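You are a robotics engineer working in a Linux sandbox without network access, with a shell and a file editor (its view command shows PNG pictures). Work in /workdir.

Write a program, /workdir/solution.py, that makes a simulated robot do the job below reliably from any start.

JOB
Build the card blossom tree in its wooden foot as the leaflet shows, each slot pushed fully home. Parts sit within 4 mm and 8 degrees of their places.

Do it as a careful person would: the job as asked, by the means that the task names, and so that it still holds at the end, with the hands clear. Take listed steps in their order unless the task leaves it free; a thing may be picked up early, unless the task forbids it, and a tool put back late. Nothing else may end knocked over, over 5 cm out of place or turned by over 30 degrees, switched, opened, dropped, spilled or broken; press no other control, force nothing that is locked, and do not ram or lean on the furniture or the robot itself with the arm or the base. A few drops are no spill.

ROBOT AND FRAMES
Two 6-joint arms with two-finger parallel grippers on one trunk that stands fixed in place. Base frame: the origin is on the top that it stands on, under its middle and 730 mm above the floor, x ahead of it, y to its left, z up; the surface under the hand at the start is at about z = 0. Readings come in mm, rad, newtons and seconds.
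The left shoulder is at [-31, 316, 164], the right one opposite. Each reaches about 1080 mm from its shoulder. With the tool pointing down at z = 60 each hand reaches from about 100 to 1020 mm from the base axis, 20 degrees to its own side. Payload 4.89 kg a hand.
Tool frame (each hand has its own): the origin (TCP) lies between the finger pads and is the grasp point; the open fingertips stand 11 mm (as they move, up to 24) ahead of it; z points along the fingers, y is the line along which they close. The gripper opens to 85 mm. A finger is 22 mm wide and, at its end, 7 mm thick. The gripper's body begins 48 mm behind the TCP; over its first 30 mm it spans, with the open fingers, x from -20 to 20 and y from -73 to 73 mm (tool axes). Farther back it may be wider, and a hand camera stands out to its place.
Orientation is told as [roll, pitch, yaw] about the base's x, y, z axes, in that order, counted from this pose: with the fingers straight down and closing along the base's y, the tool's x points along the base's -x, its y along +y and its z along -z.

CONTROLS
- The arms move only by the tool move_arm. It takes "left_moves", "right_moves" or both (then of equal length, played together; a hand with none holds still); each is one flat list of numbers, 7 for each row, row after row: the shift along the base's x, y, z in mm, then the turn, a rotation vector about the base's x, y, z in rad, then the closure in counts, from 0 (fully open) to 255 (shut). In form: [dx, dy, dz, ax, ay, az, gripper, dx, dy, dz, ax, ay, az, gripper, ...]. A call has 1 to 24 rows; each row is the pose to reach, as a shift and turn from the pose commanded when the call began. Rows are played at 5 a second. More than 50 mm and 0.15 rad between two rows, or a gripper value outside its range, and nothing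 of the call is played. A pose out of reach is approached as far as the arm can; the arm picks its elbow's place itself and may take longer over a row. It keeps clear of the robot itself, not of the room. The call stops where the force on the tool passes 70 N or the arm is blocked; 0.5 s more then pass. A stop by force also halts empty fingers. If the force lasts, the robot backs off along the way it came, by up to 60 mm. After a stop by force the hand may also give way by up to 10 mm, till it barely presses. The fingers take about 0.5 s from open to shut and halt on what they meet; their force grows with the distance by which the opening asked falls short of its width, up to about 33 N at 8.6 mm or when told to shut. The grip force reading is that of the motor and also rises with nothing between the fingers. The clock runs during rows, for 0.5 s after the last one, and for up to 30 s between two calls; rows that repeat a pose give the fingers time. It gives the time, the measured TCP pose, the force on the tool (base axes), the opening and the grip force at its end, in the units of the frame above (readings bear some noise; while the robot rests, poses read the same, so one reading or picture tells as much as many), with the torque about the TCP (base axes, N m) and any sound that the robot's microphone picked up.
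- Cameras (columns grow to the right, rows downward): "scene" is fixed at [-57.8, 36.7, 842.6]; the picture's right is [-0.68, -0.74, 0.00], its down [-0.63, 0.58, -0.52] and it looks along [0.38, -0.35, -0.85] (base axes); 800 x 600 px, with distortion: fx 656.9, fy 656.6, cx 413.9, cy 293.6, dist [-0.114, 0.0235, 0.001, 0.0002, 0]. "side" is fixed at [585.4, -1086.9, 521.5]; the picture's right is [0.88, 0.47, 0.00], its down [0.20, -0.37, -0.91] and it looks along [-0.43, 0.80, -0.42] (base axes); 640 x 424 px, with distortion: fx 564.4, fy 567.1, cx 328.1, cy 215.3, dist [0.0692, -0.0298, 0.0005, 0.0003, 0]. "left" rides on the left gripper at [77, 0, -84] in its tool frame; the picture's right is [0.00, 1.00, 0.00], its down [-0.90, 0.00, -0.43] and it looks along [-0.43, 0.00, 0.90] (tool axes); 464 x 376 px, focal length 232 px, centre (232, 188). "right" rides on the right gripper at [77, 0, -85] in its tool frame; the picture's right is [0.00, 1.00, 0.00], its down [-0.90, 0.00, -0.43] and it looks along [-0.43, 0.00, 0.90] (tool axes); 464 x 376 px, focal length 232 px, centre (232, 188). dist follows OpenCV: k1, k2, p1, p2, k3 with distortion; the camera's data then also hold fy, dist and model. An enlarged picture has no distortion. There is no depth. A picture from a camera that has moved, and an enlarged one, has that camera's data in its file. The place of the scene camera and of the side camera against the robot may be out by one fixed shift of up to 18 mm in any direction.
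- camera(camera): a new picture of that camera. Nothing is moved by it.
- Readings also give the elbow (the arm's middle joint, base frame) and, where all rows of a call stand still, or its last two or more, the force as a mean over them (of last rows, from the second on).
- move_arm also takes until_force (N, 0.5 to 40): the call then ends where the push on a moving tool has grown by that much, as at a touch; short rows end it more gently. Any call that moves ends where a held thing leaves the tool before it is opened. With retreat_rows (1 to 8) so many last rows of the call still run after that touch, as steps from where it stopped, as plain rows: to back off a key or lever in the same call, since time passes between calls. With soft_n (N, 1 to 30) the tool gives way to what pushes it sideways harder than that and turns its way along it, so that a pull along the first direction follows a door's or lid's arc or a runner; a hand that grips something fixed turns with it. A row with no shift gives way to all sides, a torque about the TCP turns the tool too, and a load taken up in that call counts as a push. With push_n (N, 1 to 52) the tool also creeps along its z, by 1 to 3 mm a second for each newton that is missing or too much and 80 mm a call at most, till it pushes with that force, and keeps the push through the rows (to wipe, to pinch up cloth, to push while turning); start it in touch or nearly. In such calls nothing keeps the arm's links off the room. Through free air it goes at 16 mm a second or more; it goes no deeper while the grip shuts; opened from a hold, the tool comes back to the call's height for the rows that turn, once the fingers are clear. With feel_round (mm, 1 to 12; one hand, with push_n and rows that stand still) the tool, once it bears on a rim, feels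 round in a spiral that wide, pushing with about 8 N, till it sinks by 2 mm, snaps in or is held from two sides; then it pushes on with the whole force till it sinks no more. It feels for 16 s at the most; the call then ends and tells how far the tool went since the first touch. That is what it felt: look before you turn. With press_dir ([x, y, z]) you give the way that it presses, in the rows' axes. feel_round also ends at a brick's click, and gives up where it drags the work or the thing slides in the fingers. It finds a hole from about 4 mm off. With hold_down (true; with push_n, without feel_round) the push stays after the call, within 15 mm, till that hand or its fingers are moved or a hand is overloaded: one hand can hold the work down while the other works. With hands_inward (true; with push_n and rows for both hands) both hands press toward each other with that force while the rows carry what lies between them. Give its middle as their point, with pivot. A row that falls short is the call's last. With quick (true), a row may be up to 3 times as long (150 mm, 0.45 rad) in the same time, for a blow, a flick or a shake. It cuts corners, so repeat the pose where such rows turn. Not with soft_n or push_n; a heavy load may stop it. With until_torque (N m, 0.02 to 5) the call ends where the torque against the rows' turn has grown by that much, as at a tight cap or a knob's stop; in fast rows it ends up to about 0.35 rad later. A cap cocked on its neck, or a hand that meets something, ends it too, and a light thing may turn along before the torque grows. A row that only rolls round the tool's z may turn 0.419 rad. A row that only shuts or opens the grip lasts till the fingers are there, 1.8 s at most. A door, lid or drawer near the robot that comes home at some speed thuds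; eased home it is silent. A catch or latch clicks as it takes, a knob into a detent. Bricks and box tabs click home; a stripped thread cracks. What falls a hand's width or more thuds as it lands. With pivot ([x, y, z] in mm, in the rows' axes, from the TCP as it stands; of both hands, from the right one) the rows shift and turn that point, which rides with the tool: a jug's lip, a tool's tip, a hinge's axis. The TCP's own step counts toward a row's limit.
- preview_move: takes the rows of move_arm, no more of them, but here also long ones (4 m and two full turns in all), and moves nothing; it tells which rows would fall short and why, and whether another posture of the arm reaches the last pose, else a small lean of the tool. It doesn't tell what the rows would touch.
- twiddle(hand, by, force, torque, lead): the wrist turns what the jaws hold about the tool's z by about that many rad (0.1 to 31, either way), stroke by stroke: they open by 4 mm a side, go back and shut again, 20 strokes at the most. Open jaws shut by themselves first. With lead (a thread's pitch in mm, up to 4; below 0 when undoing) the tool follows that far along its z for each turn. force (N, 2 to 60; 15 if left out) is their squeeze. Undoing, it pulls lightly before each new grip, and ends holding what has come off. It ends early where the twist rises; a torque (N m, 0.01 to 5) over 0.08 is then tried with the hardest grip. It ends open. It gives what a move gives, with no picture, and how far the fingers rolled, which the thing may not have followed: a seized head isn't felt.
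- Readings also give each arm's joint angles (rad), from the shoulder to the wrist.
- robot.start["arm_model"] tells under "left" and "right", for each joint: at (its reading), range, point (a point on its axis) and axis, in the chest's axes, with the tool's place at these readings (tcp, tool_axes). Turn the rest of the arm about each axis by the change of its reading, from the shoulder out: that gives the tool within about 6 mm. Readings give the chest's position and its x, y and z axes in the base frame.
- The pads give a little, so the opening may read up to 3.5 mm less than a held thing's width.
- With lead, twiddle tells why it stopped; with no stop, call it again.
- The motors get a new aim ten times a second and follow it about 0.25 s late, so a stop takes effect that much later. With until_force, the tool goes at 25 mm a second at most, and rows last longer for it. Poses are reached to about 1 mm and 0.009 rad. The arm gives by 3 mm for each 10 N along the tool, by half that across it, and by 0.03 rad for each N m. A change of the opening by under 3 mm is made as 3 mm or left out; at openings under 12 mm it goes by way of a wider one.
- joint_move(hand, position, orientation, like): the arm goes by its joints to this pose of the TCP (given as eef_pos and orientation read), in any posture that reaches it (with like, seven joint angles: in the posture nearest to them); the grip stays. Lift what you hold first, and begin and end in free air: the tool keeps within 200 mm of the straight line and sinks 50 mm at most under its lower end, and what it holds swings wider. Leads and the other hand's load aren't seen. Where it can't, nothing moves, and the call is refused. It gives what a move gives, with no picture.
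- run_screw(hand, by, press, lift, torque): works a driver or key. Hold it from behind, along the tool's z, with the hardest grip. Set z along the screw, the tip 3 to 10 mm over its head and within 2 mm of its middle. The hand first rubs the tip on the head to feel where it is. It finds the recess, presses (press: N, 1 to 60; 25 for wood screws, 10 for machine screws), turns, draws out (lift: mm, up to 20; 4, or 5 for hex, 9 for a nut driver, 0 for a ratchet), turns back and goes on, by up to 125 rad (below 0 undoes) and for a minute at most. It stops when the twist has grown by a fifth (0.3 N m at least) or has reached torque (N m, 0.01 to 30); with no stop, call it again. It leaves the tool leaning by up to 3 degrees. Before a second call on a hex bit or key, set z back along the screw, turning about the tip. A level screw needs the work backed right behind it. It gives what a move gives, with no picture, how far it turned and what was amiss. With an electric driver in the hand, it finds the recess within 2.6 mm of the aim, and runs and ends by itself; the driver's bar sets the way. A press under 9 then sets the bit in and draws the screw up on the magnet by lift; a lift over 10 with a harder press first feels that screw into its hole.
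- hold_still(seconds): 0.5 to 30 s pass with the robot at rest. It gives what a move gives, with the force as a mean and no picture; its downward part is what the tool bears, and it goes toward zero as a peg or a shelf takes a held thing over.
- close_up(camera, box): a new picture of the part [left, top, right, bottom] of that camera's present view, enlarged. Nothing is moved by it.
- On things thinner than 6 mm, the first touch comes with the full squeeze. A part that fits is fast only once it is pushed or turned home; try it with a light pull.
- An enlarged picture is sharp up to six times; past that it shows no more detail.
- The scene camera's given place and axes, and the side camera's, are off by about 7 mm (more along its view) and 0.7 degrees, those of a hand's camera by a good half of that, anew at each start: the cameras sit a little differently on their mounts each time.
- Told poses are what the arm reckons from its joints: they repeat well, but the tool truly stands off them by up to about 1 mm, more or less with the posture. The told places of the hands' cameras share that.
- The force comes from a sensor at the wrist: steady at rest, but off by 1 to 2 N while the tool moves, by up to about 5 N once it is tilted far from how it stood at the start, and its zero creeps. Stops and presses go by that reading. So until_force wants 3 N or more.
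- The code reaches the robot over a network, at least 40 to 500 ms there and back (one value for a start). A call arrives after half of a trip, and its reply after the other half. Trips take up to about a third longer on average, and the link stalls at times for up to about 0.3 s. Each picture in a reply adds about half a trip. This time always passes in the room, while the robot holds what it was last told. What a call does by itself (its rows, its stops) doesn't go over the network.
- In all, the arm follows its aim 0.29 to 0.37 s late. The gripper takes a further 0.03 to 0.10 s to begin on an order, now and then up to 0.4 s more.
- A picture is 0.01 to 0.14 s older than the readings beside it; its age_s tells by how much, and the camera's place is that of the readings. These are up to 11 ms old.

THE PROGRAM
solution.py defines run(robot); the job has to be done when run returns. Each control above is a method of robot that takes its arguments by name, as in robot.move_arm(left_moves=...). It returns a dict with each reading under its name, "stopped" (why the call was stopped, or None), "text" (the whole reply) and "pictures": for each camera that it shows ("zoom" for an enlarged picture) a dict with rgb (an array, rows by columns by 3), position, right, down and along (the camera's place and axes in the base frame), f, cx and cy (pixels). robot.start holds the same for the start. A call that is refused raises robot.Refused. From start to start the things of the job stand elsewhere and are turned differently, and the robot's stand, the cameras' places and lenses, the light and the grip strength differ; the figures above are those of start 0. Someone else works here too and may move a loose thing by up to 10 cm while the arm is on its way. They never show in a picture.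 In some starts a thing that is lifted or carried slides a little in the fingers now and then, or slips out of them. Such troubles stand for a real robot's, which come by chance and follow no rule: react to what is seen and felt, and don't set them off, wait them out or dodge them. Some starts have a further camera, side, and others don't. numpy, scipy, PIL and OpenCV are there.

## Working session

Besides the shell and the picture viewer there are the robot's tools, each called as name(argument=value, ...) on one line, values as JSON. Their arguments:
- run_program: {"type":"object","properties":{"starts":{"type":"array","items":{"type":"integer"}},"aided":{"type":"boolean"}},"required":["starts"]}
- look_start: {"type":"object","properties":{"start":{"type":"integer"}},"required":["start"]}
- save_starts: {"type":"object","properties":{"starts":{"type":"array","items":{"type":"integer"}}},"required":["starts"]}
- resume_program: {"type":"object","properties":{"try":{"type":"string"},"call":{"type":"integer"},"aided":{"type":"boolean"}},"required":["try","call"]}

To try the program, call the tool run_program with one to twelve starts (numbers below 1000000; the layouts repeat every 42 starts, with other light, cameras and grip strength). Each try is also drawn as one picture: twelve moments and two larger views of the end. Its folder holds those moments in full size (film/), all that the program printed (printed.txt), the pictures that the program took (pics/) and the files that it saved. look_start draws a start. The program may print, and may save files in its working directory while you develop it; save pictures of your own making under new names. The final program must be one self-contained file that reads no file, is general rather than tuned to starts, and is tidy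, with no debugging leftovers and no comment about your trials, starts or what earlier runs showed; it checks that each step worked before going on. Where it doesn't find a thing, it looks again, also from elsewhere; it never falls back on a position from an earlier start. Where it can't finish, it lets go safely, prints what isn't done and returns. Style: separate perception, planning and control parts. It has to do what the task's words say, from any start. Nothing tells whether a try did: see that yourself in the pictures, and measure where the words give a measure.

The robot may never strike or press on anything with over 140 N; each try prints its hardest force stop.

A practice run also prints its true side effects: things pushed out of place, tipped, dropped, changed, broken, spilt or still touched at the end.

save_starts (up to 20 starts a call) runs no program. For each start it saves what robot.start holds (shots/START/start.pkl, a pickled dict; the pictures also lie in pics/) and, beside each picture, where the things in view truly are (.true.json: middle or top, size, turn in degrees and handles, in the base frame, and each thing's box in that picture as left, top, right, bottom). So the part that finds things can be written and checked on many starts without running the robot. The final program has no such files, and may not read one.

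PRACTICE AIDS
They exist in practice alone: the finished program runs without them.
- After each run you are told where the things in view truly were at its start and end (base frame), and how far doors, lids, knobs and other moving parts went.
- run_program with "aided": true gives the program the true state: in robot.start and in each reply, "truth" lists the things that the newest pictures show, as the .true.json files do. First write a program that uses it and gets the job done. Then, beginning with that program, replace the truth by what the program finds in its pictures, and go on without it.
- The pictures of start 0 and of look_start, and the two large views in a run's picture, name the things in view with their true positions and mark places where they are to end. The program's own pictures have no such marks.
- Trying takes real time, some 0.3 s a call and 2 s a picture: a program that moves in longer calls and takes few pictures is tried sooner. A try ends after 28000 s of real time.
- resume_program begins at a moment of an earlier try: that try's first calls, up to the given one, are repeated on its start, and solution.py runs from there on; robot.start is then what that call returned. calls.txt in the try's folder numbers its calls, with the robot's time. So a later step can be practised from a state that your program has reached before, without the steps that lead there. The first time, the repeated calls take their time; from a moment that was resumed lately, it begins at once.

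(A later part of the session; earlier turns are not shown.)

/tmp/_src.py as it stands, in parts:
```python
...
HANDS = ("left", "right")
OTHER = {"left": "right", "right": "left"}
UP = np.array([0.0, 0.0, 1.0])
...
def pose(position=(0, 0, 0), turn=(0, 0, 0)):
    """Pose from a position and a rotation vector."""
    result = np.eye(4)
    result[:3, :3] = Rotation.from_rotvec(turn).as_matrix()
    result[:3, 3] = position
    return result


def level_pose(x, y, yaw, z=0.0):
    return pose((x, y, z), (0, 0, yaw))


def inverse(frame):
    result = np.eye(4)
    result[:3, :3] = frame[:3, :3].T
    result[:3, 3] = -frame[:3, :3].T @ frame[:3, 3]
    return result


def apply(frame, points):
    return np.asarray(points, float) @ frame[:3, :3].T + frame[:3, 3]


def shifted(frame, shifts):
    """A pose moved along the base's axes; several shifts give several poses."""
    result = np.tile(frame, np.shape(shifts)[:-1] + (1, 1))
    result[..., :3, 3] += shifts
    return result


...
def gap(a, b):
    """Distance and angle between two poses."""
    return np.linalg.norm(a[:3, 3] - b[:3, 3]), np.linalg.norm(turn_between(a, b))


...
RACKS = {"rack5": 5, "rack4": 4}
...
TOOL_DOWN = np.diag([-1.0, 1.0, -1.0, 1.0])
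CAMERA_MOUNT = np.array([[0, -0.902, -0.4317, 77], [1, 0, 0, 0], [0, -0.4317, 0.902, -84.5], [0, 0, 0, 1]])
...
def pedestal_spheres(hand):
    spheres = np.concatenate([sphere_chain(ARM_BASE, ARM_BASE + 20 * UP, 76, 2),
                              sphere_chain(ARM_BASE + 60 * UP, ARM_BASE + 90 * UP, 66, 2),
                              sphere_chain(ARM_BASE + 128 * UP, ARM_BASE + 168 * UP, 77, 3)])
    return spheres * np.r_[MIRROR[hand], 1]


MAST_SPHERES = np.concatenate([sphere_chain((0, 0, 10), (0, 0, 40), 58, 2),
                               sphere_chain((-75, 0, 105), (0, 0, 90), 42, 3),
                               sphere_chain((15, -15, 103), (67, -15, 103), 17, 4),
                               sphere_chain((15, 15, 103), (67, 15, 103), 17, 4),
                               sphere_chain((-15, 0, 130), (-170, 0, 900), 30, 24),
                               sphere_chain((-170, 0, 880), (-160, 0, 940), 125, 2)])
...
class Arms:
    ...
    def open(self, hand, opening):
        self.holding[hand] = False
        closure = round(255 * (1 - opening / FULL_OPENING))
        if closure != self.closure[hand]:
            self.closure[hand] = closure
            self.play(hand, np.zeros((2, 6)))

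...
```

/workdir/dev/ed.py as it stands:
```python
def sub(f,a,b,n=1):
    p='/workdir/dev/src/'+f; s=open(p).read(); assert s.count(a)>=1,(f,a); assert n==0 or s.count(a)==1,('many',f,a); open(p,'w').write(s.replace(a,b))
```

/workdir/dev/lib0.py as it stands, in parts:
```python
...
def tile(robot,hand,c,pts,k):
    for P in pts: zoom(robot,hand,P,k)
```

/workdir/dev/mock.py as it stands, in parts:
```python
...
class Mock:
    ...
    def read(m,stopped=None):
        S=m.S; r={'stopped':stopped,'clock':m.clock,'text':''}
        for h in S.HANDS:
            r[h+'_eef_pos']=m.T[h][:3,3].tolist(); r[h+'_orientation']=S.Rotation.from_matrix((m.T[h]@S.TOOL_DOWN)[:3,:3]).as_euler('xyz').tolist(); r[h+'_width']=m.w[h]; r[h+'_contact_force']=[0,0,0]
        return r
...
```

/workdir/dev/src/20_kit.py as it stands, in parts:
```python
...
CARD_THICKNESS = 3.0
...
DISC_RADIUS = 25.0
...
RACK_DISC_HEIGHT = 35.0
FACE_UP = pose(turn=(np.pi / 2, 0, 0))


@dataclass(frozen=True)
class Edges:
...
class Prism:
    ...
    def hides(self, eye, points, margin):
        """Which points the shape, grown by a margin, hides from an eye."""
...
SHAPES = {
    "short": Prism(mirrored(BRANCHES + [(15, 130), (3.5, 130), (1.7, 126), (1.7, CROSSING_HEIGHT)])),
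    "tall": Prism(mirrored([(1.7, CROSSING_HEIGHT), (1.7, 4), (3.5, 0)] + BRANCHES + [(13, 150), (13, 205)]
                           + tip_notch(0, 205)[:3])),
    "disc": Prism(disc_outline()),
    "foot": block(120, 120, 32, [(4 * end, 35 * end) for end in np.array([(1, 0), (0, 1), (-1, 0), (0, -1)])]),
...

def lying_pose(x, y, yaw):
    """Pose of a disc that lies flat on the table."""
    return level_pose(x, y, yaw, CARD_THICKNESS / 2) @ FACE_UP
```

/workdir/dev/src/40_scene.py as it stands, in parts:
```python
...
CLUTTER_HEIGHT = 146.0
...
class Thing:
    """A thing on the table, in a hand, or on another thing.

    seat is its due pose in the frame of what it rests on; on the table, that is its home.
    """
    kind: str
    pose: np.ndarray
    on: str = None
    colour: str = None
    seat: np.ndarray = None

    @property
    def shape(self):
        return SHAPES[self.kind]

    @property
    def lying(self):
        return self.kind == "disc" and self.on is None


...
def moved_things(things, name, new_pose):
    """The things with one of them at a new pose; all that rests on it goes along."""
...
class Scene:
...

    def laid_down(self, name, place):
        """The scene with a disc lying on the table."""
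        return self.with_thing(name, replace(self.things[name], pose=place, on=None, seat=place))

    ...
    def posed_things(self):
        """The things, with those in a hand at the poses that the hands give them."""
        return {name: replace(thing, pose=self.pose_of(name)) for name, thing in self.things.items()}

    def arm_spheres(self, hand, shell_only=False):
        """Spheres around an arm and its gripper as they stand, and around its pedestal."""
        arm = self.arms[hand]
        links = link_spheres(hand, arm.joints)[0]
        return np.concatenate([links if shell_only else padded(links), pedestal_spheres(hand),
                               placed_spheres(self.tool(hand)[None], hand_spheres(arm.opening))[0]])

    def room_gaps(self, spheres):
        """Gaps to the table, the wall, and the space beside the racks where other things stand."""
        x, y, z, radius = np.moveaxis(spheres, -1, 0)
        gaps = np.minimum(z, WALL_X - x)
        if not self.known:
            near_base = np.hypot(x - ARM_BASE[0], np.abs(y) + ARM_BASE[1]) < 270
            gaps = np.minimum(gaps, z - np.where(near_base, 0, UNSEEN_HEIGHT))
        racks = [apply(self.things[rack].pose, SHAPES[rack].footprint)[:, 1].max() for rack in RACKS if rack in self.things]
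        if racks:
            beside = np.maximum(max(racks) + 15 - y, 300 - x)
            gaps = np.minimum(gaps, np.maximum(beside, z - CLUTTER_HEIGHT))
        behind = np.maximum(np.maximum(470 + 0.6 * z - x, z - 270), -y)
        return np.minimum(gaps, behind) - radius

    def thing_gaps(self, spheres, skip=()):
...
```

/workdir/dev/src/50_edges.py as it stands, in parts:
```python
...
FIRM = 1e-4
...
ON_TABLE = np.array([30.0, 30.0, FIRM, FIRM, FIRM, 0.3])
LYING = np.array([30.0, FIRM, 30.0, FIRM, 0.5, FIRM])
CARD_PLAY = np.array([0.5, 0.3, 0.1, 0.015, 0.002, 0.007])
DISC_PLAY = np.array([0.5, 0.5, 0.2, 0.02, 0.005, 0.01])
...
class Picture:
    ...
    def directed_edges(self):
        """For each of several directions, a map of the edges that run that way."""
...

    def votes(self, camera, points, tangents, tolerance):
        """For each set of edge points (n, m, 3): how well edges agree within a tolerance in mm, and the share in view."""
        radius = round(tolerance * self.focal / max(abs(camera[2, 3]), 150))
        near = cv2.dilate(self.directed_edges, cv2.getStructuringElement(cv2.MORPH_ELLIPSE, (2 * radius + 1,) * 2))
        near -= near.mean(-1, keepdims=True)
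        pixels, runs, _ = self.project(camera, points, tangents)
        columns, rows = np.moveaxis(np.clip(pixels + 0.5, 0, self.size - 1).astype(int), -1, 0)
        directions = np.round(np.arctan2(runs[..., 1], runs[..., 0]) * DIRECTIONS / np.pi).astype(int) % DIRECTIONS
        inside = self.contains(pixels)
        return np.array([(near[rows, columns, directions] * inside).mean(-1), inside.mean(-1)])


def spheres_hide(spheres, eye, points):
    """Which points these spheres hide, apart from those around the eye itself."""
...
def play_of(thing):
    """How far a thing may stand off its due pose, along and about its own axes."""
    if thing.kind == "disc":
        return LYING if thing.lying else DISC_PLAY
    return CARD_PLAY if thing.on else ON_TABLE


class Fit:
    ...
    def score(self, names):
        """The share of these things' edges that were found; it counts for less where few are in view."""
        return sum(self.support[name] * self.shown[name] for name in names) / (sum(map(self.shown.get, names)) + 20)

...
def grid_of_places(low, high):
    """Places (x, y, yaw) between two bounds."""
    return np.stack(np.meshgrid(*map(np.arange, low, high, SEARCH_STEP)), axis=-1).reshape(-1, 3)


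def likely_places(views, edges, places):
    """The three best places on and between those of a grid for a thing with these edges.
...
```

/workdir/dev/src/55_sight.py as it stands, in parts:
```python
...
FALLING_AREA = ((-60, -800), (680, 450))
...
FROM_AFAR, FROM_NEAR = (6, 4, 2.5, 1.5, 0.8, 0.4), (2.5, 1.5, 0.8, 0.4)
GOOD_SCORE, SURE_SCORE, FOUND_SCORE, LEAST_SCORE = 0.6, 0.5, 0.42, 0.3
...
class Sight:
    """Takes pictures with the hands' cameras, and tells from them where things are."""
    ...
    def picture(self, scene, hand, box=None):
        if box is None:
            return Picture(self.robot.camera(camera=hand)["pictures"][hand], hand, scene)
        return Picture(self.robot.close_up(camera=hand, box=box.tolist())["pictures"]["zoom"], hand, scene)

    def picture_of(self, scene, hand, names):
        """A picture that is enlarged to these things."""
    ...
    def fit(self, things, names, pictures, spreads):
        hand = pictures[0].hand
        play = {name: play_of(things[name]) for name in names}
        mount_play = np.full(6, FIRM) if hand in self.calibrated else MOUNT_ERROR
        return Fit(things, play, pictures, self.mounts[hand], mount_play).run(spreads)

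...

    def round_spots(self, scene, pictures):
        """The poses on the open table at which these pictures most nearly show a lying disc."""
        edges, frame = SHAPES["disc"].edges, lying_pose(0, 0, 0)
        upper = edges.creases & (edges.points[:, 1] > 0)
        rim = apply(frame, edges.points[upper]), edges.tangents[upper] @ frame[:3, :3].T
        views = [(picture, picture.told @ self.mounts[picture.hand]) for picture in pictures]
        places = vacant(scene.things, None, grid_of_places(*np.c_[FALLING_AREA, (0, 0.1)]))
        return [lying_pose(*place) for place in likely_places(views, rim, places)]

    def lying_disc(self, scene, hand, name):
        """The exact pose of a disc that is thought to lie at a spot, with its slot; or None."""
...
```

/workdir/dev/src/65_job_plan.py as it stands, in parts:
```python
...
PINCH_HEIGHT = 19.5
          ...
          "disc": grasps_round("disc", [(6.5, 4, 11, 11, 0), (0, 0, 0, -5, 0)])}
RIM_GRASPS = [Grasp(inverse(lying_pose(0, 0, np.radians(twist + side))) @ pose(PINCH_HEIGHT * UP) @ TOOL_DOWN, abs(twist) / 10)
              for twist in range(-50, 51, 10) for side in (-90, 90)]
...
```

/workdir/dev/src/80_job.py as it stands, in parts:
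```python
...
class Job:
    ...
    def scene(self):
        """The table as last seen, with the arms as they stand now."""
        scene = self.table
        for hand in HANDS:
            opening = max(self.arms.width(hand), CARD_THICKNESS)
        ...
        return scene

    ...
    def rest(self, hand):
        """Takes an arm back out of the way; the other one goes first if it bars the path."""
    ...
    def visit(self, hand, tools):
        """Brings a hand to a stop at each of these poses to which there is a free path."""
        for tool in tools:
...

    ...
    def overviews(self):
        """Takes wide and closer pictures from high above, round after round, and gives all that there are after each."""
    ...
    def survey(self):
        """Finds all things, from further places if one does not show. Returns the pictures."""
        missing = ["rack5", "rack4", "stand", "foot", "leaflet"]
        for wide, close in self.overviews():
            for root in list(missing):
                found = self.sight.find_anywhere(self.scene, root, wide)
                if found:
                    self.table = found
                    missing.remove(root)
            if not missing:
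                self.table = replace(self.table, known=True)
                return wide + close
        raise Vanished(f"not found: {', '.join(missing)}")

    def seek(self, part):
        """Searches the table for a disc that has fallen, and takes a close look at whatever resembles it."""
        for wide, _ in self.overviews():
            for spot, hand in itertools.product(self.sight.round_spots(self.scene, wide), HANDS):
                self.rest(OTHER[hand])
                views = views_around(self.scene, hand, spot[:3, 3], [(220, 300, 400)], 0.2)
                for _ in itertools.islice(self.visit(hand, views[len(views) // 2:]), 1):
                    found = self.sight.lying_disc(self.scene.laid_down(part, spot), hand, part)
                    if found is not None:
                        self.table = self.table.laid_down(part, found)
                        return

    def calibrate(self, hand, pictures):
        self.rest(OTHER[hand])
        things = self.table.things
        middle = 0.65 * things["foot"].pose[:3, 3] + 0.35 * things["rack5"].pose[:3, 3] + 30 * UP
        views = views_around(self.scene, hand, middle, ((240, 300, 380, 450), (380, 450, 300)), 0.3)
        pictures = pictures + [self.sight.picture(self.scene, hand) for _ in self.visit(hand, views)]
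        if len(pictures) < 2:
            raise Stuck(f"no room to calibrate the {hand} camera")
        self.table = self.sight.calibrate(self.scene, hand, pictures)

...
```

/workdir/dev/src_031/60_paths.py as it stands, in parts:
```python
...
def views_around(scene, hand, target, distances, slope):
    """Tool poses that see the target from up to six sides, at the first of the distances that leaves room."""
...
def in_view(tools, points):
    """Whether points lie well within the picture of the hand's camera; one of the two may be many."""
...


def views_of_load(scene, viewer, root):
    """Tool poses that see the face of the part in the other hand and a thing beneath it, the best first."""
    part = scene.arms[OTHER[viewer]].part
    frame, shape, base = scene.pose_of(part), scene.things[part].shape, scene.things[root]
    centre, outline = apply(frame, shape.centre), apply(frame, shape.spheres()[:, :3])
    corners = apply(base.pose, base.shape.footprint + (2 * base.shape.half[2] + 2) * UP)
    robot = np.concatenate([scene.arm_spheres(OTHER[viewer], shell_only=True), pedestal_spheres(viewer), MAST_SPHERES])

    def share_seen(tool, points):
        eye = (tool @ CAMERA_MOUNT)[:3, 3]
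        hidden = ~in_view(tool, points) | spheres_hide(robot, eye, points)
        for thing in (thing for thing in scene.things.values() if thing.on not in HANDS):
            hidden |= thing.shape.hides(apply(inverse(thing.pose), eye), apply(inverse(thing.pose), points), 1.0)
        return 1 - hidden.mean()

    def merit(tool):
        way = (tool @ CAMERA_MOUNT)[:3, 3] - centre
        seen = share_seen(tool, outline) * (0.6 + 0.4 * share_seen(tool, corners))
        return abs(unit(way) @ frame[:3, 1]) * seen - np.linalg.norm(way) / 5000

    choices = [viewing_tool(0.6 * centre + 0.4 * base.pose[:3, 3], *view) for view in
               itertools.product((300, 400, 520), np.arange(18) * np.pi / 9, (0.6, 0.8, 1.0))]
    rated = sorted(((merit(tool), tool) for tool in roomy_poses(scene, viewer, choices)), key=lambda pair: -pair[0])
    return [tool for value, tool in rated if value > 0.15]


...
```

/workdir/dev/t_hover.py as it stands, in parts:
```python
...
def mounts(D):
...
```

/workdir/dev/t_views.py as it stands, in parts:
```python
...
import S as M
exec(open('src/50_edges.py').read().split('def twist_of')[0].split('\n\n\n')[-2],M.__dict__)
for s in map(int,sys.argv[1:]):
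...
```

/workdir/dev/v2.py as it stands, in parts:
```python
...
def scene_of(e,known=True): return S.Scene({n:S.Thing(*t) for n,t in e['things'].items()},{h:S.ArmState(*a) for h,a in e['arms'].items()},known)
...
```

run_program(starts=[1,3,5])

```text
start 1: the program ran to its end; ended at 3446 s after 1897 calls; force stops 0; side effects: blossom pink is still touched; picture: runs/032_start1/film.png
truly, at the start (base frame, mm): tree foot middle [304.0, -311.0, 16.0], turned 22.0 degrees; short trunk card middle [201.0, -545.0, 93.0], turned -87.0 degrees; tall trunk card middle [271.0, -540.0, 113.0], turned -87.0 degrees; blossom disc middle [241.0, -84.0, 35.0], turned -100.0 degrees; blossom disc middle [279.0, -91.0, 35.0], turned -100.0 degrees; blossom disc middle [316.0, -98.0, 35.0], turned -100.0 degrees; blossom disc middle [353.0, -105.0, 35.0], turned -100.0 degrees; blossom disc middle [391.0, -112.0, 35.0], turned -100.0 degrees; blossom disc middle [178.0, 36.0, 35.0], turned -77.0 degrees; blossom disc middle [215.0, 44.0, 35.0], turned -77.0 degrees; blossom disc middle [252.0, 53.0, 35.0], turned -77.0 degrees; blossom disc middle [289.0, 61.0, 35.0], turned -77.0 degrees; leaflet middle [548.0, -108.0, 133.0], turned -89.0 degrees; middle post middle [375.0, 142.0, 72.0], turned 90.0 degrees; blossom rack middle [316.0, -98.0, 12.0], turned -100.0 degrees; trunk stand middle [235.0, -542.0, 15.0], turned -87.0 degrees
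truly, at the end (base frame, mm): tree foot middle [304.0, -311.0, 16.0], turned 22.0 degrees; short trunk card middle [304.0, -311.0, 95.0], turned -67.0 degrees; tall trunk card middle [304.0, -311.0, 115.0], turned -157.0 degrees; blossom disc middle [150.0, -150.0, 25.0], turned 0.0 degrees; blossom disc middle [280.0, -91.0, 35.0], turned -100.0 degrees; blossom disc middle [317.0, -98.0, 35.0], turned -100.0 degrees; blossom disc middle [150.0, -49.0, 25.0], turned -60.0 degrees; blossom disc middle [391.0, -112.0, 35.0], turned -100.0 degrees; blossom disc middle [178.0, 36.0, 35.0], turned -77.0 degrees; blossom disc middle [215.0, 44.0, 200.0], turned -77.0 degrees; blossom disc middle [252.0, 53.0, 35.0], turned -77.0 degrees; blossom disc middle [289.0, 61.0, 35.0], turned -77.0 degrees; blossom rack middle [233.0, 48.0, 12.0], turned -77.0 degrees; caddy knob middle [265.0, 133.0, 19.0], turned 90.0 degrees; middle post middle [375.0, 142.0, 72.0], turned 90.0 degrees; blossom rack middle [317.0, -98.0, 12.0], turned -100.0 degrees
445.] None
  lying left [200. 313.] None
  lying right [200. 313.] None
  lying left [386. 314.] None
  lying right [386. 314.] None
  lying left [294. 316.] None
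  lying right [294. 316.] None
  lying left [357. 445.] None
  at call 1224 Pick right disc 1 of rack5
Setback: the fingers missed disc 1 of rack5.
  lying left [386. 313.] None
  lying right [386. 313.] None
  lying left [294. 314.] None
  lying right [294. 314.] None
  lying left [198. 313.] None
  lying right [198. 313.] None
  lying left [386. 313.] None
  lying right [386. 313.] None
  lying left [294. 314.] None
  lying right [294. 314.] None
  lying left [198. 319.] None
  lying right [198. 319.] None
  at call 1391 Pick right disc 1 of rack5
Setback: the fingers missed disc 1 of rack5.
  lying left [387. 313.] None
  lying right [387. 313.] None
  lying left [356. 445.] None
  lying left [198. 313.] None
  lying right [198. 313.] None
  lying left [386. 313.] None
  lying right [386. 313.] None
  lying left [294. 316.] None
  lying right [294. 316.] None
  lying left [198. 319.] None
  lying right [198. 319.] None
  at call 1554 Pick right disc 1 of rack5
Setback: the fingers missed disc 1 of rack5.
  lying left [386. 313.] None
  lying right [386. 313.] None
  lying left [356. 445.] None
  lying left [288. 424.] None
  lying right [288. 424.] None
  lying left [386. 314.] None
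  lying right [386. 314.] None
  lying left [357. 445.] None
  lying left [292. 316.] None
  lying right [292. 316.] None
  at call 1715 Pick right disc 1 of rack5
Setback: the fingers missed disc 1 of rack5.
  lying left [387. 313.] None
  lying right [387. 313.] None
  lying left [357. 445.] None
  lying left [290. 422.] None
  lying right [290. 422.] None
  lying left [386. 314.] None
  lying right [386. 314.] None
  lying left [294. 318.] None
  lying right [294. 318.] None
  lying left [198. 319.] None
  lying right [198. 319.] None
  at call 1882 Pick right disc 1 of rack5
Setback: the fingers missed disc 1 of rack5.
Stopping: enough.
Not done: a tip of the short card lacks its pink disc; a tip of the short card lacks its pink disc; a tip of the tall card lacks its pink disc; a tip of the tall card lacks its pink disc; a tip of the short card lacks its white disc; a tip of the short card lacks its white disc; a tip of the tall card lacks its white disc; a tip of the tall card lacks its white disc; a tip of the tall card lacks its yellow disc.
l0.0/0.7 r0.5/0.7
min score 0.61 calls 1897 real 3191 clock 3445.5

start 3: the program ran to its end; ended at 2023 s after 1141 calls; force stops 0; side effects: blossom pink is still touched; picture: runs/032_start3/film.png
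truly, at the start (base frame, mm): tree foot middle [278.0, -303.0, 16.0], turned 61.0 degrees; short trunk card middle [292.0, -526.0, 93.0], turned -101.0 degrees; tall trunk card middle [361.0, -539.0, 113.0], turned -101.0 degrees; blossom disc middle [199.0, -136.0, 35.0], turned -66.0 degrees; blossom disc middle [234.0, -121.0, 35.0], turned -66.0 degrees; blossom disc middle [269.0, -105.0, 35.0], turned -66.0 degrees; blossom disc middle [303.0, -90.0, 35.0], turned -66.0 degrees; blossom disc middle [338.0, -74.0, 35.0], turned -66.0 degrees; blossom disc middle [321.0, 42.0, 35.0], turned -92.0 degrees; blossom disc middle [359.0, 41.0, 35.0], turned -92.0 degrees; blossom disc middle [397.0, 39.0, 35.0], turned -92.0 degrees; blossom disc middle [435.0, 38.0, 35.0], turned -92.0 degrees; leaflet middle [568.0, -250.0, 133.0], turned -100.0 degrees; trunk stand middle [325.0, -532.0, 15.0], turned -101.0 degrees; blossom rack middle [378.0, 40.0, 12.0], turned -92.0 degrees; middle post middle [375.0, 143.0, 72.0], turned 90.0 degrees
truly, at the end (base frame, mm): tree foot middle [278.0, -303.0, 16.0], turned 61.0 degrees; short trunk card middle [278.0, -303.0, 95.0], turned -119.0 degrees; tall trunk card middle [278.0, -303.0, 115.0], turned -29.0 degrees; blossom disc middle [200.0, -136.0, 35.0], turned -66.0 degrees; blossom disc middle [235.0, -121.0, 35.0], turned -66.0 degrees; blossom disc middle [269.0, -105.0, 35.0], turned -66.0 degrees; blossom disc middle [304.0, -89.0, 200.0], turned -66.0 degrees; blossom disc middle [339.0, -74.0, 35.0], turned -66.0 degrees; blossom disc middle [322.0, 42.0, 35.0], turned -92.0 degrees; blossom disc middle [404.0, -280.0, 1.0], turned -2.0 degrees; blossom disc middle [416.0, -242.0, 3.0], turned -7.0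 degrees; blossom disc middle [436.0, 38.0, 35.0], turned -92.0 degrees; blossom rack middle [269.0, -105.0, 12.0], turned -66.0 degrees; blossom rack middle [379.0, 40.0, 12.0], turned -92.0 degrees; middle post middle [375.0, 143.0, 72.0], turned 90.0 degrees; caddy knob middle [265.0, 133.0, 19.0], turned 90.0 degrees
ssed disc 2 of rack4.
  lying left [388. 313.] None
  lying right [388. 313.] None
  lying left [290. 424.] None
  lying right [290. 424.] None
  lying left [201. 314.] None
  lying right [201. 314.] None
  lying left [388. 314.] None
  lying right [388. 314.] None
  lying left [297. 316.] None
  lying right [297. 316.] None
  lying left [200. 320.] None
  lying right [200. 320.] None
  at call 539 Pick left disc 2 of rack4
Setback: the fingers missed disc 2 of rack4.
  lying left [388. 314.] None
  lying right [388. 314.] None
  lying left [358. 446.] None
  lying left [201. 313.] None
  lying right [201. 313.] None
  lying left [388. 316.] None
  lying right [388. 316.] None
  lying left [358. 446.] None
  lying left [196. 325.] None
  lying right [196. 325.] None
  at call 698 Pick left disc 2 of rack4
Setback: the fingers missed disc 2 of rack4.
  lying left [388. 313.] None
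  lying right [388. 313.] None
  lying left [201. 314.] None
  lying right [201. 314.] None
  lying left [290. 426.] None
  lying right [290. 426.] None
  lying left [388. 316.] None
  lying right [388. 316.] None
  lying left [200. 319.] None
  lying right [200. 319.] None
  lying left [296. 316.] None
  lying right [296. 316.] None
  at call 871 Pick left disc 2 of rack4
Setback: the fingers missed disc 2 of rack4.
  lying left [388. 314.] None
  lying right [388. 314.] None
  lying left [358. 446.] None
  lying left [291. 426.] None
  lying right [291. 426.] None
  lying left [388. 316.] None
  lying right [388. 316.] None
  lying left [360. 448.] None
  lying left [200. 320.] None
  lying right [200. 320.] None
  at call 1034 Pick left disc 2 of rack4
Setback: the fingers missed disc 2 of rack4.
  at call 1056 Place left disc 3 of rack4
Setback: the part slipped out of the left hand.
  at call 1074 Pick left disc 3 of rack4
Setback: the fingers missed disc 3 of rack4.
  lying left [388. 313.] None
  lying right [388. 313.] None
  lying left [ 405. -281.] (array([ 404.8, -279.6]), -50)
Stopping: enough.
Not done: a tip of the short card lacks its pink disc; a tip of the short card lacks its pink disc; a tip of the tall card lacks its pink disc; a tip of the tall card lacks its pink disc; a tip of the short card lacks its white disc; a tip of the short card lacks its white disc; a tip of the tall card lacks its white disc; a tip of the tall card lacks its white disc; a tip of the tall card lacks its yellow disc.
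l-0.1/0.7 r0.0/0.7
min score 0.62 calls 1141 real 2003 clock 2023.1

start 5: the program ran to its end; ended at 3578 s after 1946 calls; force stops 0; side effects: blossom pink is still touched; picture: runs/032_start5/film.png
truly, at the start (base frame, mm): tree foot middle [259.0, -337.0, 16.0], turned 120.0 degrees; short trunk card middle [290.0, -592.0, 93.0], turned -116.0 degrees; tall trunk card middle [354.0, -623.0, 113.0], turned -116.0 degrees; blossom disc middle [192.0, -135.0, 35.0], turned -95.0 degrees; blossom disc middle [229.0, -139.0, 35.0], turned -95.0 degrees; blossom disc middle [267.0, -142.0, 35.0], turned -95.0 degrees; blossom disc middle [305.0, -146.0, 35.0], turned -95.0 degrees; blossom disc middle [343.0, -149.0, 35.0], turned -95.0 degrees; blossom disc middle [336.0, -27.0, 35.0], turned -63.0 degrees; blossom disc middle [370.0, -10.0, 35.0], turned -63.0 degrees; blossom disc middle [403.0, 7.0, 35.0], turned -63.0 degrees; blossom disc middle [437.0, 24.0, 35.0], turned -63.0 degrees; leaflet middle [522.0, -334.0, 133.0], turned -90.0 degrees; middle post middle [375.0, 93.0, 72.0], turned 90.0 degrees; blossom rack middle [387.0, -2.0, 12.0], turned -63.0 degrees; blossom rack middle [267.0, -142.0, 12.0], turned -95.0 degrees
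truly, at the end (base frame, mm): tree foot middle [285.0, -305.0, 16.0], turned 99.0 degrees; short trunk card middle [286.0, -305.0, 95.0], turned 99.0 degrees; tall trunk card middle [286.0, -305.0, 115.0], turned 9.0 degrees; blossom disc middle [192.0, -135.0, 200.0], turned -95.0 degrees; blossom disc middle [229.0, -139.0, 35.0], turned -95.0 degrees; blossom disc middle [267.0, -142.0, 35.0], turned -95.0 degrees; blossom disc middle [305.0, -146.0, 35.0], turned -95.0 degrees; blossom disc middle [343.0, -149.0, 35.0], turned -95.0 degrees; blossom disc middle [335.0, -28.0, 35.0], turned -63.0 degrees; blossom disc middle [491.0, -51.0, 25.0], turned 179.0 degrees; blossom disc middle [151.0, -51.0, 25.0], turned 119.0 degrees; blossom rack middle [267.0, -142.0, 12.0], turned -95.0 degrees; caddy knob middle [265.0, 83.0, 19.0], turned 90.0 degrees; blossom rack middle [386.0, -2.0, 12.0], turned -63.0 degrees; middle post middle [375.0, 93.0, 72.0], turned 90.0 degrees; disc roll middle [205.0, 158.0, 24.0], turned 90.0 degrees
 lying left [358. 392.] None
  lying right [358. 392.] None
  lying left [357. 394.] None
  lying right [357. 394.] None
  lying left [290. 372.] None
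  lying right [290. 372.] None
  lying right [248. 428.] None
  at call 1269 Pick left disc 2 of rack4
Setback: the fingers missed disc 2 of rack4.
  lying left [388. 259.] None
  lying right [388. 259.] None
  lying left [201. 259.] None
  lying right [201. 259.] None
  lying left [357. 392.] None
  lying right [357. 392.] None
  lying left [357. 394.] None
  lying right [357. 394.] None
  lying right [248. 428.] None
  lying left [290. 370.] None
  lying right [290. 370.] None
  at call 1434 Pick left disc 2 of rack4
Setback: the fingers missed disc 2 of rack4.
  lying left [387. 259.] None
  lying right [387. 259.] None
  lying left [201. 258.] None
  lying right [201. 258.] None
  lying left [290. 370.] None
  lying right [290. 370.] None
  lying left [357. 392.] None
  lying right [357. 392.] None
  lying right [248. 428.] None
  lying left [290. 372.] None
  lying right [290. 372.] None
  at call 1597 Pick left disc 2 of rack4
Setback: the fingers missed disc 2 of rack4.
  lying left [387. 258.] None
  lying right [387. 258.] None
  lying left [201. 258.] None
  lying right [201. 258.] None
  lying left [357. 392.] None
  lying right [357. 392.] None
  lying left [357. 394.] None
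  lying right [357. 394.] None
  lying right [248. 427.] None
  lying left [387. 260.] None
  lying right [387. 260.] None
  at call 1764 Pick left disc 2 of rack4
Setback: the fingers missed disc 2 of rack4.
  lying left [388. 259.] None
  lying right [388. 259.] None
  lying left [201. 258.] None
  lying right [201. 258.] None
  lying left [358. 391.] None
  lying right [358. 391.] None
  lying left [357. 392.] None
  lying right [357. 392.] None
  lying right [249. 427.] None
  lying left [387. 260.] None
  lying right [387. 260.] None
  at call 1931 Pick left disc 2 of rack4
Setback: the fingers missed disc 2 of rack4.
Stopping: enough.
Not done: a tip of the short card lacks its pink disc; a tip of the short card lacks its pink disc; a tip of the tall card lacks its pink disc; a tip of the tall card lacks its pink disc; a tip of the short card lacks its white disc; a tip of the short card lacks its white disc; a tip of the tall card lacks its white disc; a tip of the tall card lacks its white disc; a tip of the tall card lacks its yellow disc.
r-0.0/0.7 drag:foot r-0.0/0.7
min score 0.55 calls 1946 real 3265 clock 3578.2
```

```bash
cd /workdir/dev; ./py <<'E'
ims=[]
for run,lo in (('032_start3',1075),('032_start1',1716),('032_start5',1765)):
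    L=[e for e in log(run) if e['n']>lo and 'overviews' in e['by']][:4:2]
    for e in L: ims.append(cv2.imread(e['path']))
    print(run,[e['n'] for e in L])
L=[e for e in log('032_start3') if 'lying_disc' in e['by']]
ims+= [cv2.imread(L[-1]['path']),cv2.imread(L[0]['path'])]
cv2.imwrite('/tmp/a.png',np.vstack([np.hstack(ims[:4]),np.hstack(ims[4:8])]))
E
```

```text
032_start3 [1079, 1084]
032_start1 [1726, 1731]
032_start5 [1769, 1774]
```

View /tmp/a.png

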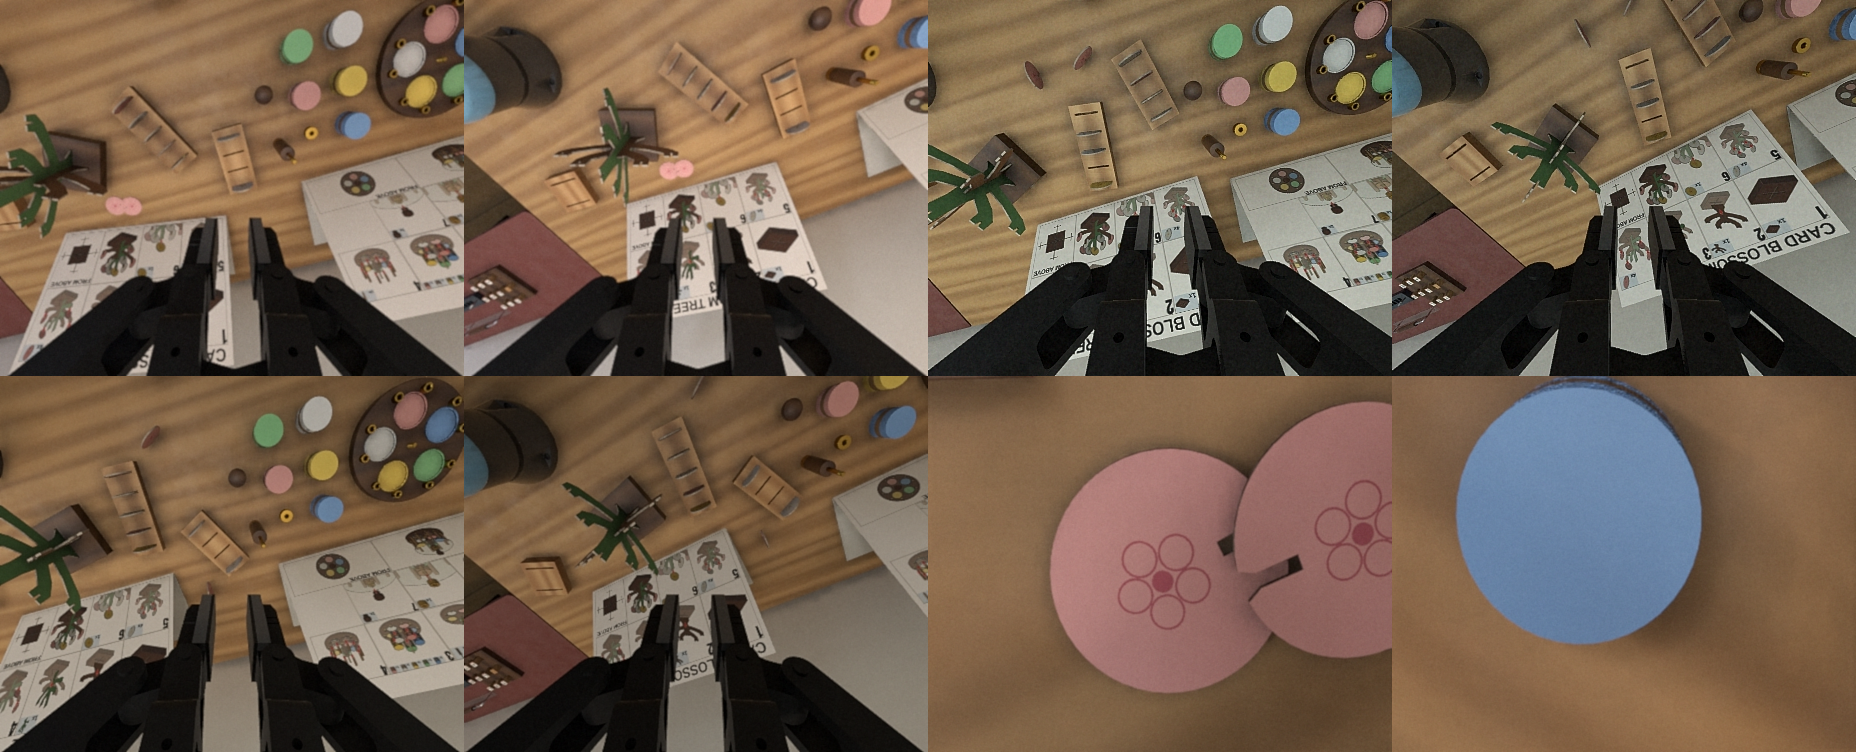

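```bash
cd /workdir/dev; python3 - <<'E'
from ed import sub
import re
sub('20_kit.py','''

def lying_pose(x, y, yaw):
    """Pose of a disc that lies flat on the table."""
    return level_pose(x, y, yaw, CARD_THICKNESS / 2) @ FACE_UP
''','')
sub('20_kit.py','''FACE_UP = pose(turn=(np.pi / 2, 0, 0))
''','''FACE_UP = pose(turn=(np.pi / 2, 0, 0))
# A disc that falls on the table comes to lie on a face, or to stand on the mouth of its slot.
LYING, STANDING = shifted(FACE_UP, CARD_THICKNESS / 2 * UP), pose((DISC_RADIUS - 0.2) * UP)
''')
sub('40_scene.py','''    @property
    def lying(self):
        return self.kind == "disc" and self.on is None
''','''    @property
    def fallen(self):
        return self.kind == "disc" and self.on is None

    @property
    def lying(self):
        return self.fallen and abs(self.pose[2, 1]) > 0.5
''')
sub('40_scene.py','''    def laid_down(self, name, place):
        """The scene with a disc lying on the table."""''','''    def fallen_at(self, name, place):
        """The scene with a disc on the bare table."""''')
sub('50_edges.py','''LYING = np.array([30.0, FIRM, 30.0, FIRM, 0.5, FIRM])
''','''ON_ITS_FACE = np.array([30.0, FIRM, 30.0, FIRM, 0.5, FIRM])
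''')
sub('50_edges.py','''    if thing.kind == "disc":
        return LYING if thing.lying else DISC_PLAY
    return CARD_PLAY if thing.on else ON_TABLE
''','''    if thing.on is None:
        return ON_ITS_FACE if thing.lying else ON_TABLE
    return DISC_PLAY if thing.kind == "disc" else CARD_PLAY
''')
s=open('src/55_sight.py').read()
a=s.index('    def round_spots'); b=s.index('    def calibrate(')
s=s[:a]+'''    def fallen_discs(self, scene, name, wide, close):
        """The poses on the open table at which these pictures show something like a disc, the likeliest first."""
        edges, fits = SHAPES["disc"].edges, []
        rim = np.random.default_rng(0).permutation(np.flatnonzero(edges.creases))
        views = [(picture, picture.told @ self.mounts[picture.hand]) for picture in wide]
        for attitude, yaws in ((LYING, (0, 0.1)), (STANDING, (0, np.pi))):
            places = grid_of_places(*np.c_[FALLING_AREA, yaws])
            spheres = np.c_[places[:, :2], np.tile((15.0, 12.0), (len(places), 1))]
            places = places[np.minimum(scene.room_gaps(spheres), scene.thing_gaps(spheres, [name])) > 0]
            outline = apply(attitude, edges.points[rim]), edges.tangents[rim] @ attitude[:3, :3].T
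            for place in likely_places(views, outline, places):
                things = scene.fallen_at(name, level_pose(*place) @ attitude).posed_things()
                fits.append(self.fit(things, [name], wide + close, FROM_AFAR[1:-1]))
        fits.sort(key=lambda fit: -fit.score([name]))
        self.dbg = [(round(float(fit.score([name])), 2), fit.things[name].pose[:3, 3].round().tolist(), round(fit.shown[name])) for fit in fits]
        return [fit.things[name].pose for fit in fits if fit.score([name]) > FOUND_SCORE]

    def fallen_pose(self, scene, hand, name):
        """The exact pose of a fallen disc, with the slot of one that lies flat; None if it proves to be no disc."""
        pictures, things = [self.picture_of(scene, hand, [name])], scene.posed_things()
        rough = self.fit(things, [name], pictures, FROM_AFAR[:3]).things[name].pose
        fits = [self.fit(moved_things(things, name, rough @ pose(turn=(0, turn, 0))), [name], pictures, FROM_NEAR)
                for turn in (np.arange(24) * np.pi / 12 if things[name].lying else [0])]
        best = max(fits, key=lambda fit: fit.score([name]))
        return best.things[name].pose if best.score([name]) > FOUND_SCORE else None

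'''+s[b:]
open('src/55_sight.py','w').write(s)
sub('65_job_plan.py','inverse(lying_pose(0, 0, np.radians(twist + side))) @ pose(PINCH_HEIGHT * UP) @ TOOL_DOWN','inverse(LYING) @ level_pose(0, 0, np.radians(twist + side), PINCH_HEIGHT) @ TOOL_DOWN')
sub('80_job.py','''        for wide, _ in self.overviews():
            for spot, hand in itertools.product(self.sight.round_spots(self.scene, wide), HANDS):
                self.rest(OTHER[hand])
                views = views_around(self.scene, hand, spot[:3, 3], [(220, 300, 400)], 0.2)
                for _ in itertools.islice(self.visit(hand, views[len(views) // 2:]), 1):
                    found = self.sight.lying_disc(self.scene.laid_down(part, spot), hand, part)
                    if found is not None:
                        self.table = self.table.laid_down(part, found)
                        return
''','''        for wide, close in self.overviews():
            for spot, hand in itertools.product(self.sight.fallen_discs(self.scene, part, wide, close), HANDS):
                self.rest(OTHER[hand])
                for _ in self.visit(hand, views_of_fallen(self.scene.fallen_at(part, spot), hand, part)[:2]):
                    found = self.sight.fallen_pose(self.scene.fallen_at(part, spot), hand, part)
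                    if found is not None:
                        self.table = self.table.fallen_at(part, found)
                        return
''')
# shared visibility helper
sub('60_paths.py','''def views_of_load(scene, viewer, root):''','''def share_seen(scene, viewer, tool, points, target):
    """The share of these points that a hand's camera sees from a tool pose, past the robot and all things but one."""
    robot = np.concatenate([scene.arm_spheres(OTHER[viewer], shell_only=True), pedestal_spheres(viewer), MAST_SPHERES])
    eye = (tool @ CAMERA_MOUNT)[:3, 3]
    hidden = ~in_view(tool, points) | spheres_hide(robot, eye, points)
    for name, thing in scene.things.items():
        if name != target and thing.on not in HANDS:
            hidden |= thing.shape.hides(apply(inverse(thing.pose), eye), apply(inverse(thing.pose), points), 1.0)
    return 1 - hidden.mean()


def views_of_fallen(scene, viewer, name):
    """Tool poses that see a fallen disc, the best first."""
    thing = scene.things[name]
    outline = apply(thing.pose, thing.shape.spheres()[:, :3])
    views = [view for slope in (0.2, 0.6) for view in views_around(scene, viewer, thing.pose[:3, 3], [(240, 330, 420)], slope)]
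    return sorted(views, key=lambda tool: -share_seen(scene, viewer, tool, outline, name))


def views_of_load(scene, viewer, root):''')
s=open('src/60_paths.py').read()
a=s.index('    robot = np.concatenate([scene.arm_spheres(OTHER[viewer], shell_only=True), pedestal_spheres(viewer), MAST_SPHERES])\n\n    def share_seen'); b=s.index('    def merit(tool)')
s=s[:a]+'\n'+s[b:]
s=s.replace('seen = share_seen(tool, outline) * (0.6 + 0.4 * share_seen(tool, corners))','seen = share_seen(scene, viewer, tool, outline, part) * (0.6 + 0.4 * share_seen(scene, viewer, tool, corners, part))')
open('src/60_paths.py','w').write(s)
E
./py <<'E'
def test(run,lo,hi):
    L=[e for e in log(run) if lo<e['n']<hi and ('overviews' in e['by'] or 'survey' in e['by'])][:8]
    full=log(run); e=[x for x in full if x['n']>=hi or x is full[-1]][0] if lo==0 else L[-1]
    P=[pic(run,x) for x in L]; sc=scene_of(e)
    s=S.Sight(None); s.calibrated={'left','right'}; s.mounts['left']=[x for x in full if x['hand']=='left'][-1]['mount']
    t=time.time(); s.fallen_discs(sc,'disc 1 of rack5',P[::2],P[1::2]); print(run,len(P),round(time.time()-t,1),*s.dbg[:4])
test('032_start3',1075,1150); test('032_start3',540,600); test('032_start1',1716,1800); test('032_start5',1765,1850)
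for r in ('031_start46','031_start48','031_start49','031_start52','031_start128','030_start47','030_start66','030_start65'): test(r,0,90)
E
```

```text
032_start3 8 10.9 (0.52, [405.0, -280.0, 2.0], 310) (0.41, [203.0, 216.0, 2.0], 165) (0.36, [200.0, 312.0, 2.0], 156) (0.0, [-22.0, -624.0, 25.0], 0)
032_start3 8 8.5 (0.4, [203.0, 216.0, 2.0], 166) (0.35, [199.0, 312.0, 2.0], 153) (0.34, [316.0, -854.0, 25.0], 50) (0.28, [287.0, 420.0, 2.0], 45)
032_start1 8 9.8 (0.42, [202.0, 214.0, 2.0], 159) (0.36, [198.0, 311.0, 2.0], 161) (0.31, [286.0, 419.0, 2.0], 45) (0.18, [332.0, -431.0, 25.0], 83)
032_start5 8 7.6 (0.4, [203.0, 162.0, 2.0], 189) (0.33, [202.0, 253.0, 2.0], 156) (0.32, [245.0, 424.0, 2.0], 46) (0.0, [-24.0, -630.0, 25.0], 1)
031_start46 8 7.5 (0.4, [151.0, 162.0, 2.0], 196) (0.38, [200.0, 425.0, 2.0], 26) (0.34, [237.0, 365.0, 2.0], 123) (0.28, [226.0, -664.0, 25.0], 29)
031_start48 8 7.6 (0.52, [146.0, -708.0, 25.0], 63) (0.42, [202.0, 198.0, 2.0], 177) (0.35, [203.0, 108.0, 2.0], 199) (0.34, [284.0, 314.0, 2.0], 116)
031_start49 8 8.3 (0.43, [203.0, 216.0, 2.0], 162) (0.35, [649.0, -109.0, 25.0], 25) (0.35, [199.0, 312.0, 2.0], 158) (0.34, [647.0, -110.0, 25.0], 25)
031_start52 8 7.3 (0.36, [202.0, 215.0, 2.0], 147) (0.35, [198.0, 311.0, 2.0], 158) (0.35, [587.0, -67.0, 25.0], 53) (0.29, [285.0, 418.0, 2.0], 42)
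031_start128 8 9.2 (0.39, [150.0, 162.0, 2.0], 196) (0.37, [150.0, 258.0, 1.0], 106) (0.33, [235.0, 365.0, 1.0], 100) (0.24, [437.0, -584.0, 25.0], 119)
030_start47 8 8.9 (0.39, [201.0, 163.0, 2.0], 197) (0.37, [288.0, 366.0, 2.0], 86) (0.34, [200.0, 254.0, 2.0], 152) (0.26, [265.0, -689.0, 25.0], 44)
030_start66 8 8.0 (0.4, [284.0, 366.0, 2.0], 88) (0.39, [154.0, -775.0, 25.0], 29) (0.37, [156.0, -772.0, 25.0], 28) (0.35, [200.0, 253.0, 2.0], 153)
030_start65 8 8.2 (0.45, [73.0, -817.0, 25.0], 38) (0.42, [96.0, -759.0, 25.0], 43) (0.41, [88.0, -787.0, 25.0], 38) (0.39, [198.0, 371.0, 1.0], 88)
```

```bash
cd /workdir/dev; python3 - <<'E'
from ed import sub
sub('50_edges.py','''    def votes(self, camera''','''    def discount(self, earlier):
        """Leaves those edges out of searches that an earlier picture from the same place shows as well."""
        distance, angle = gap(self.told, earlier.told)
        if distance < 5 and angle < 0.02 and self.focal == earlier.focal:
            known = cv2.dilate(earlier.directed_edges, np.ones((3, 3)))
            self.directed_edges = np.maximum(self.directed_edges - known, 0)

    def votes(self, camera''')
sub('55_sight.py','''            places = places[np.minimum(scene.room_gaps(spheres), scene.thing_gaps(spheres, [name])) > 0]
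''','''            places = places[(scene.thing_gaps(spheres, [name]) > 0) & (places[:, 1] < scene.working_edge() + 30)]
''')
sub('40_scene.py','''    def room_gaps(self, spheres):''','''    def working_edge(self):
        """The y beyond the racks, where other things stand."""
        racks = [apply(self.things[rack].pose, SHAPES[rack].footprint)[:, 1].max() for rack in RACKS if rack in self.things]
        return max(racks, default=np.inf) + 15

    def room_gaps(self, spheres):''')
sub('40_scene.py','''        racks = [apply(self.things[rack].pose, SHAPES[rack].footprint)[:, 1].max() for rack in RACKS if rack in self.things]
        if racks:
            beside = np.maximum(max(racks) + 15 - y, 300 - x)
            gaps = np.minimum(gaps, np.maximum(beside, z - CLUTTER_HEIGHT))
''','''        beside = np.maximum(self.working_edge() - y, 300 - x)
        gaps = np.minimum(gaps, np.maximum(beside, z - CLUTTER_HEIGHT))
''')
sub('40_scene.py','''        racks = [apply(self.things[rack].pose, SHAPES[rack].footprint)[:, 1].max() for rack in RACKS if rack in self.things]
        return max(racks, default=np.inf) + 15
''','''        return max(apply(self.things[rack].pose, SHAPES[rack].footprint)[:, 1].max() for rack in RACKS) + 15
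''')
E
cat > t_seek.py <<'E'
def test(run,lo,hi,show=False):
    full=log(run); L=[e for e in full if lo<e['n']<hi and ('overviews' in e['by'] or 'survey' in e['by'])][:8]
    B=[pic(run,x) for x in full[:8]]
    P=[pic(run,x) for x in L]; sc=scene_of(L[-1])
    for p in P:
        for b in B: p.discount(b)
    s=S.Sight(None); s.calibrated={'left','right'}; s.mounts['left']=[x for x in full if x['hand']=='left'][-1]['mount']
    t=time.time(); s.fallen_discs(sc,'disc 1 of rack5',P[::2],P[1::2]); print(run,len(P),round(time.time()-t,1),*s.dbg[:6])
    if show: cv2.imwrite('/tmp/a.png',np.vstack([np.hstack([np.uint8(255*p.directed_edges.max(-1)) for p in P[k::2]]) for k in (0,1)]))
E
(cat t_seek.py; echo "test('032_start3',1075,1150); test('032_start3',540,600); test('032_start1',1716,1800,True); test('032_start5',1765,1850)") | ./py
```

```text
032_start3 8 8.4 (0.53, [418.0, -243.0, 2.0], 249) (0.52, [405.0, -280.0, 2.0], 310) (0.32, [255.0, -389.0, 25.0], 43) (0.24, [260.0, -377.0, 25.0], 31) (0.17, [365.0, -406.0, 25.0], 68) (0.09, [321.0, -402.0, 1.0], 38)
032_start3 8 7.0 (0.17, [358.0, -400.0, 25.0], 74) (0.13, [255.0, -390.0, 25.0], 24) (0.09, [317.0, -403.0, 1.0], 28) (0.07, [263.0, -391.0, 25.0], 31) (0.05, [218.0, -364.0, 1.0], 80) (0.01, [281.0, -392.0, 1.0], 45)
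032_start1 8 7.2 (0.63, [149.0, -151.0, 25.0], 222) (0.63, [149.0, -151.0, 25.0], 222) (0.18, [332.0, -430.0, 25.0], 83) (0.11, [285.0, -470.0, 1.0], 190) (0.08, [265.0, -400.0, 2.0], 42) (0.07, [286.0, -431.0, 2.0], 62)
032_start5 8 8.9 (0.22, [282.0, -426.0, 25.0], 98) (0.18, [281.0, -408.0, 25.0], 73) (0.15, [336.0, -736.0, 1.0], 106) (0.13, [384.0, -735.0, 1.0], 113) (0.13, [290.0, -470.0, 25.0], 78) (0.09, [267.0, -226.0, 2.0], 217)
```

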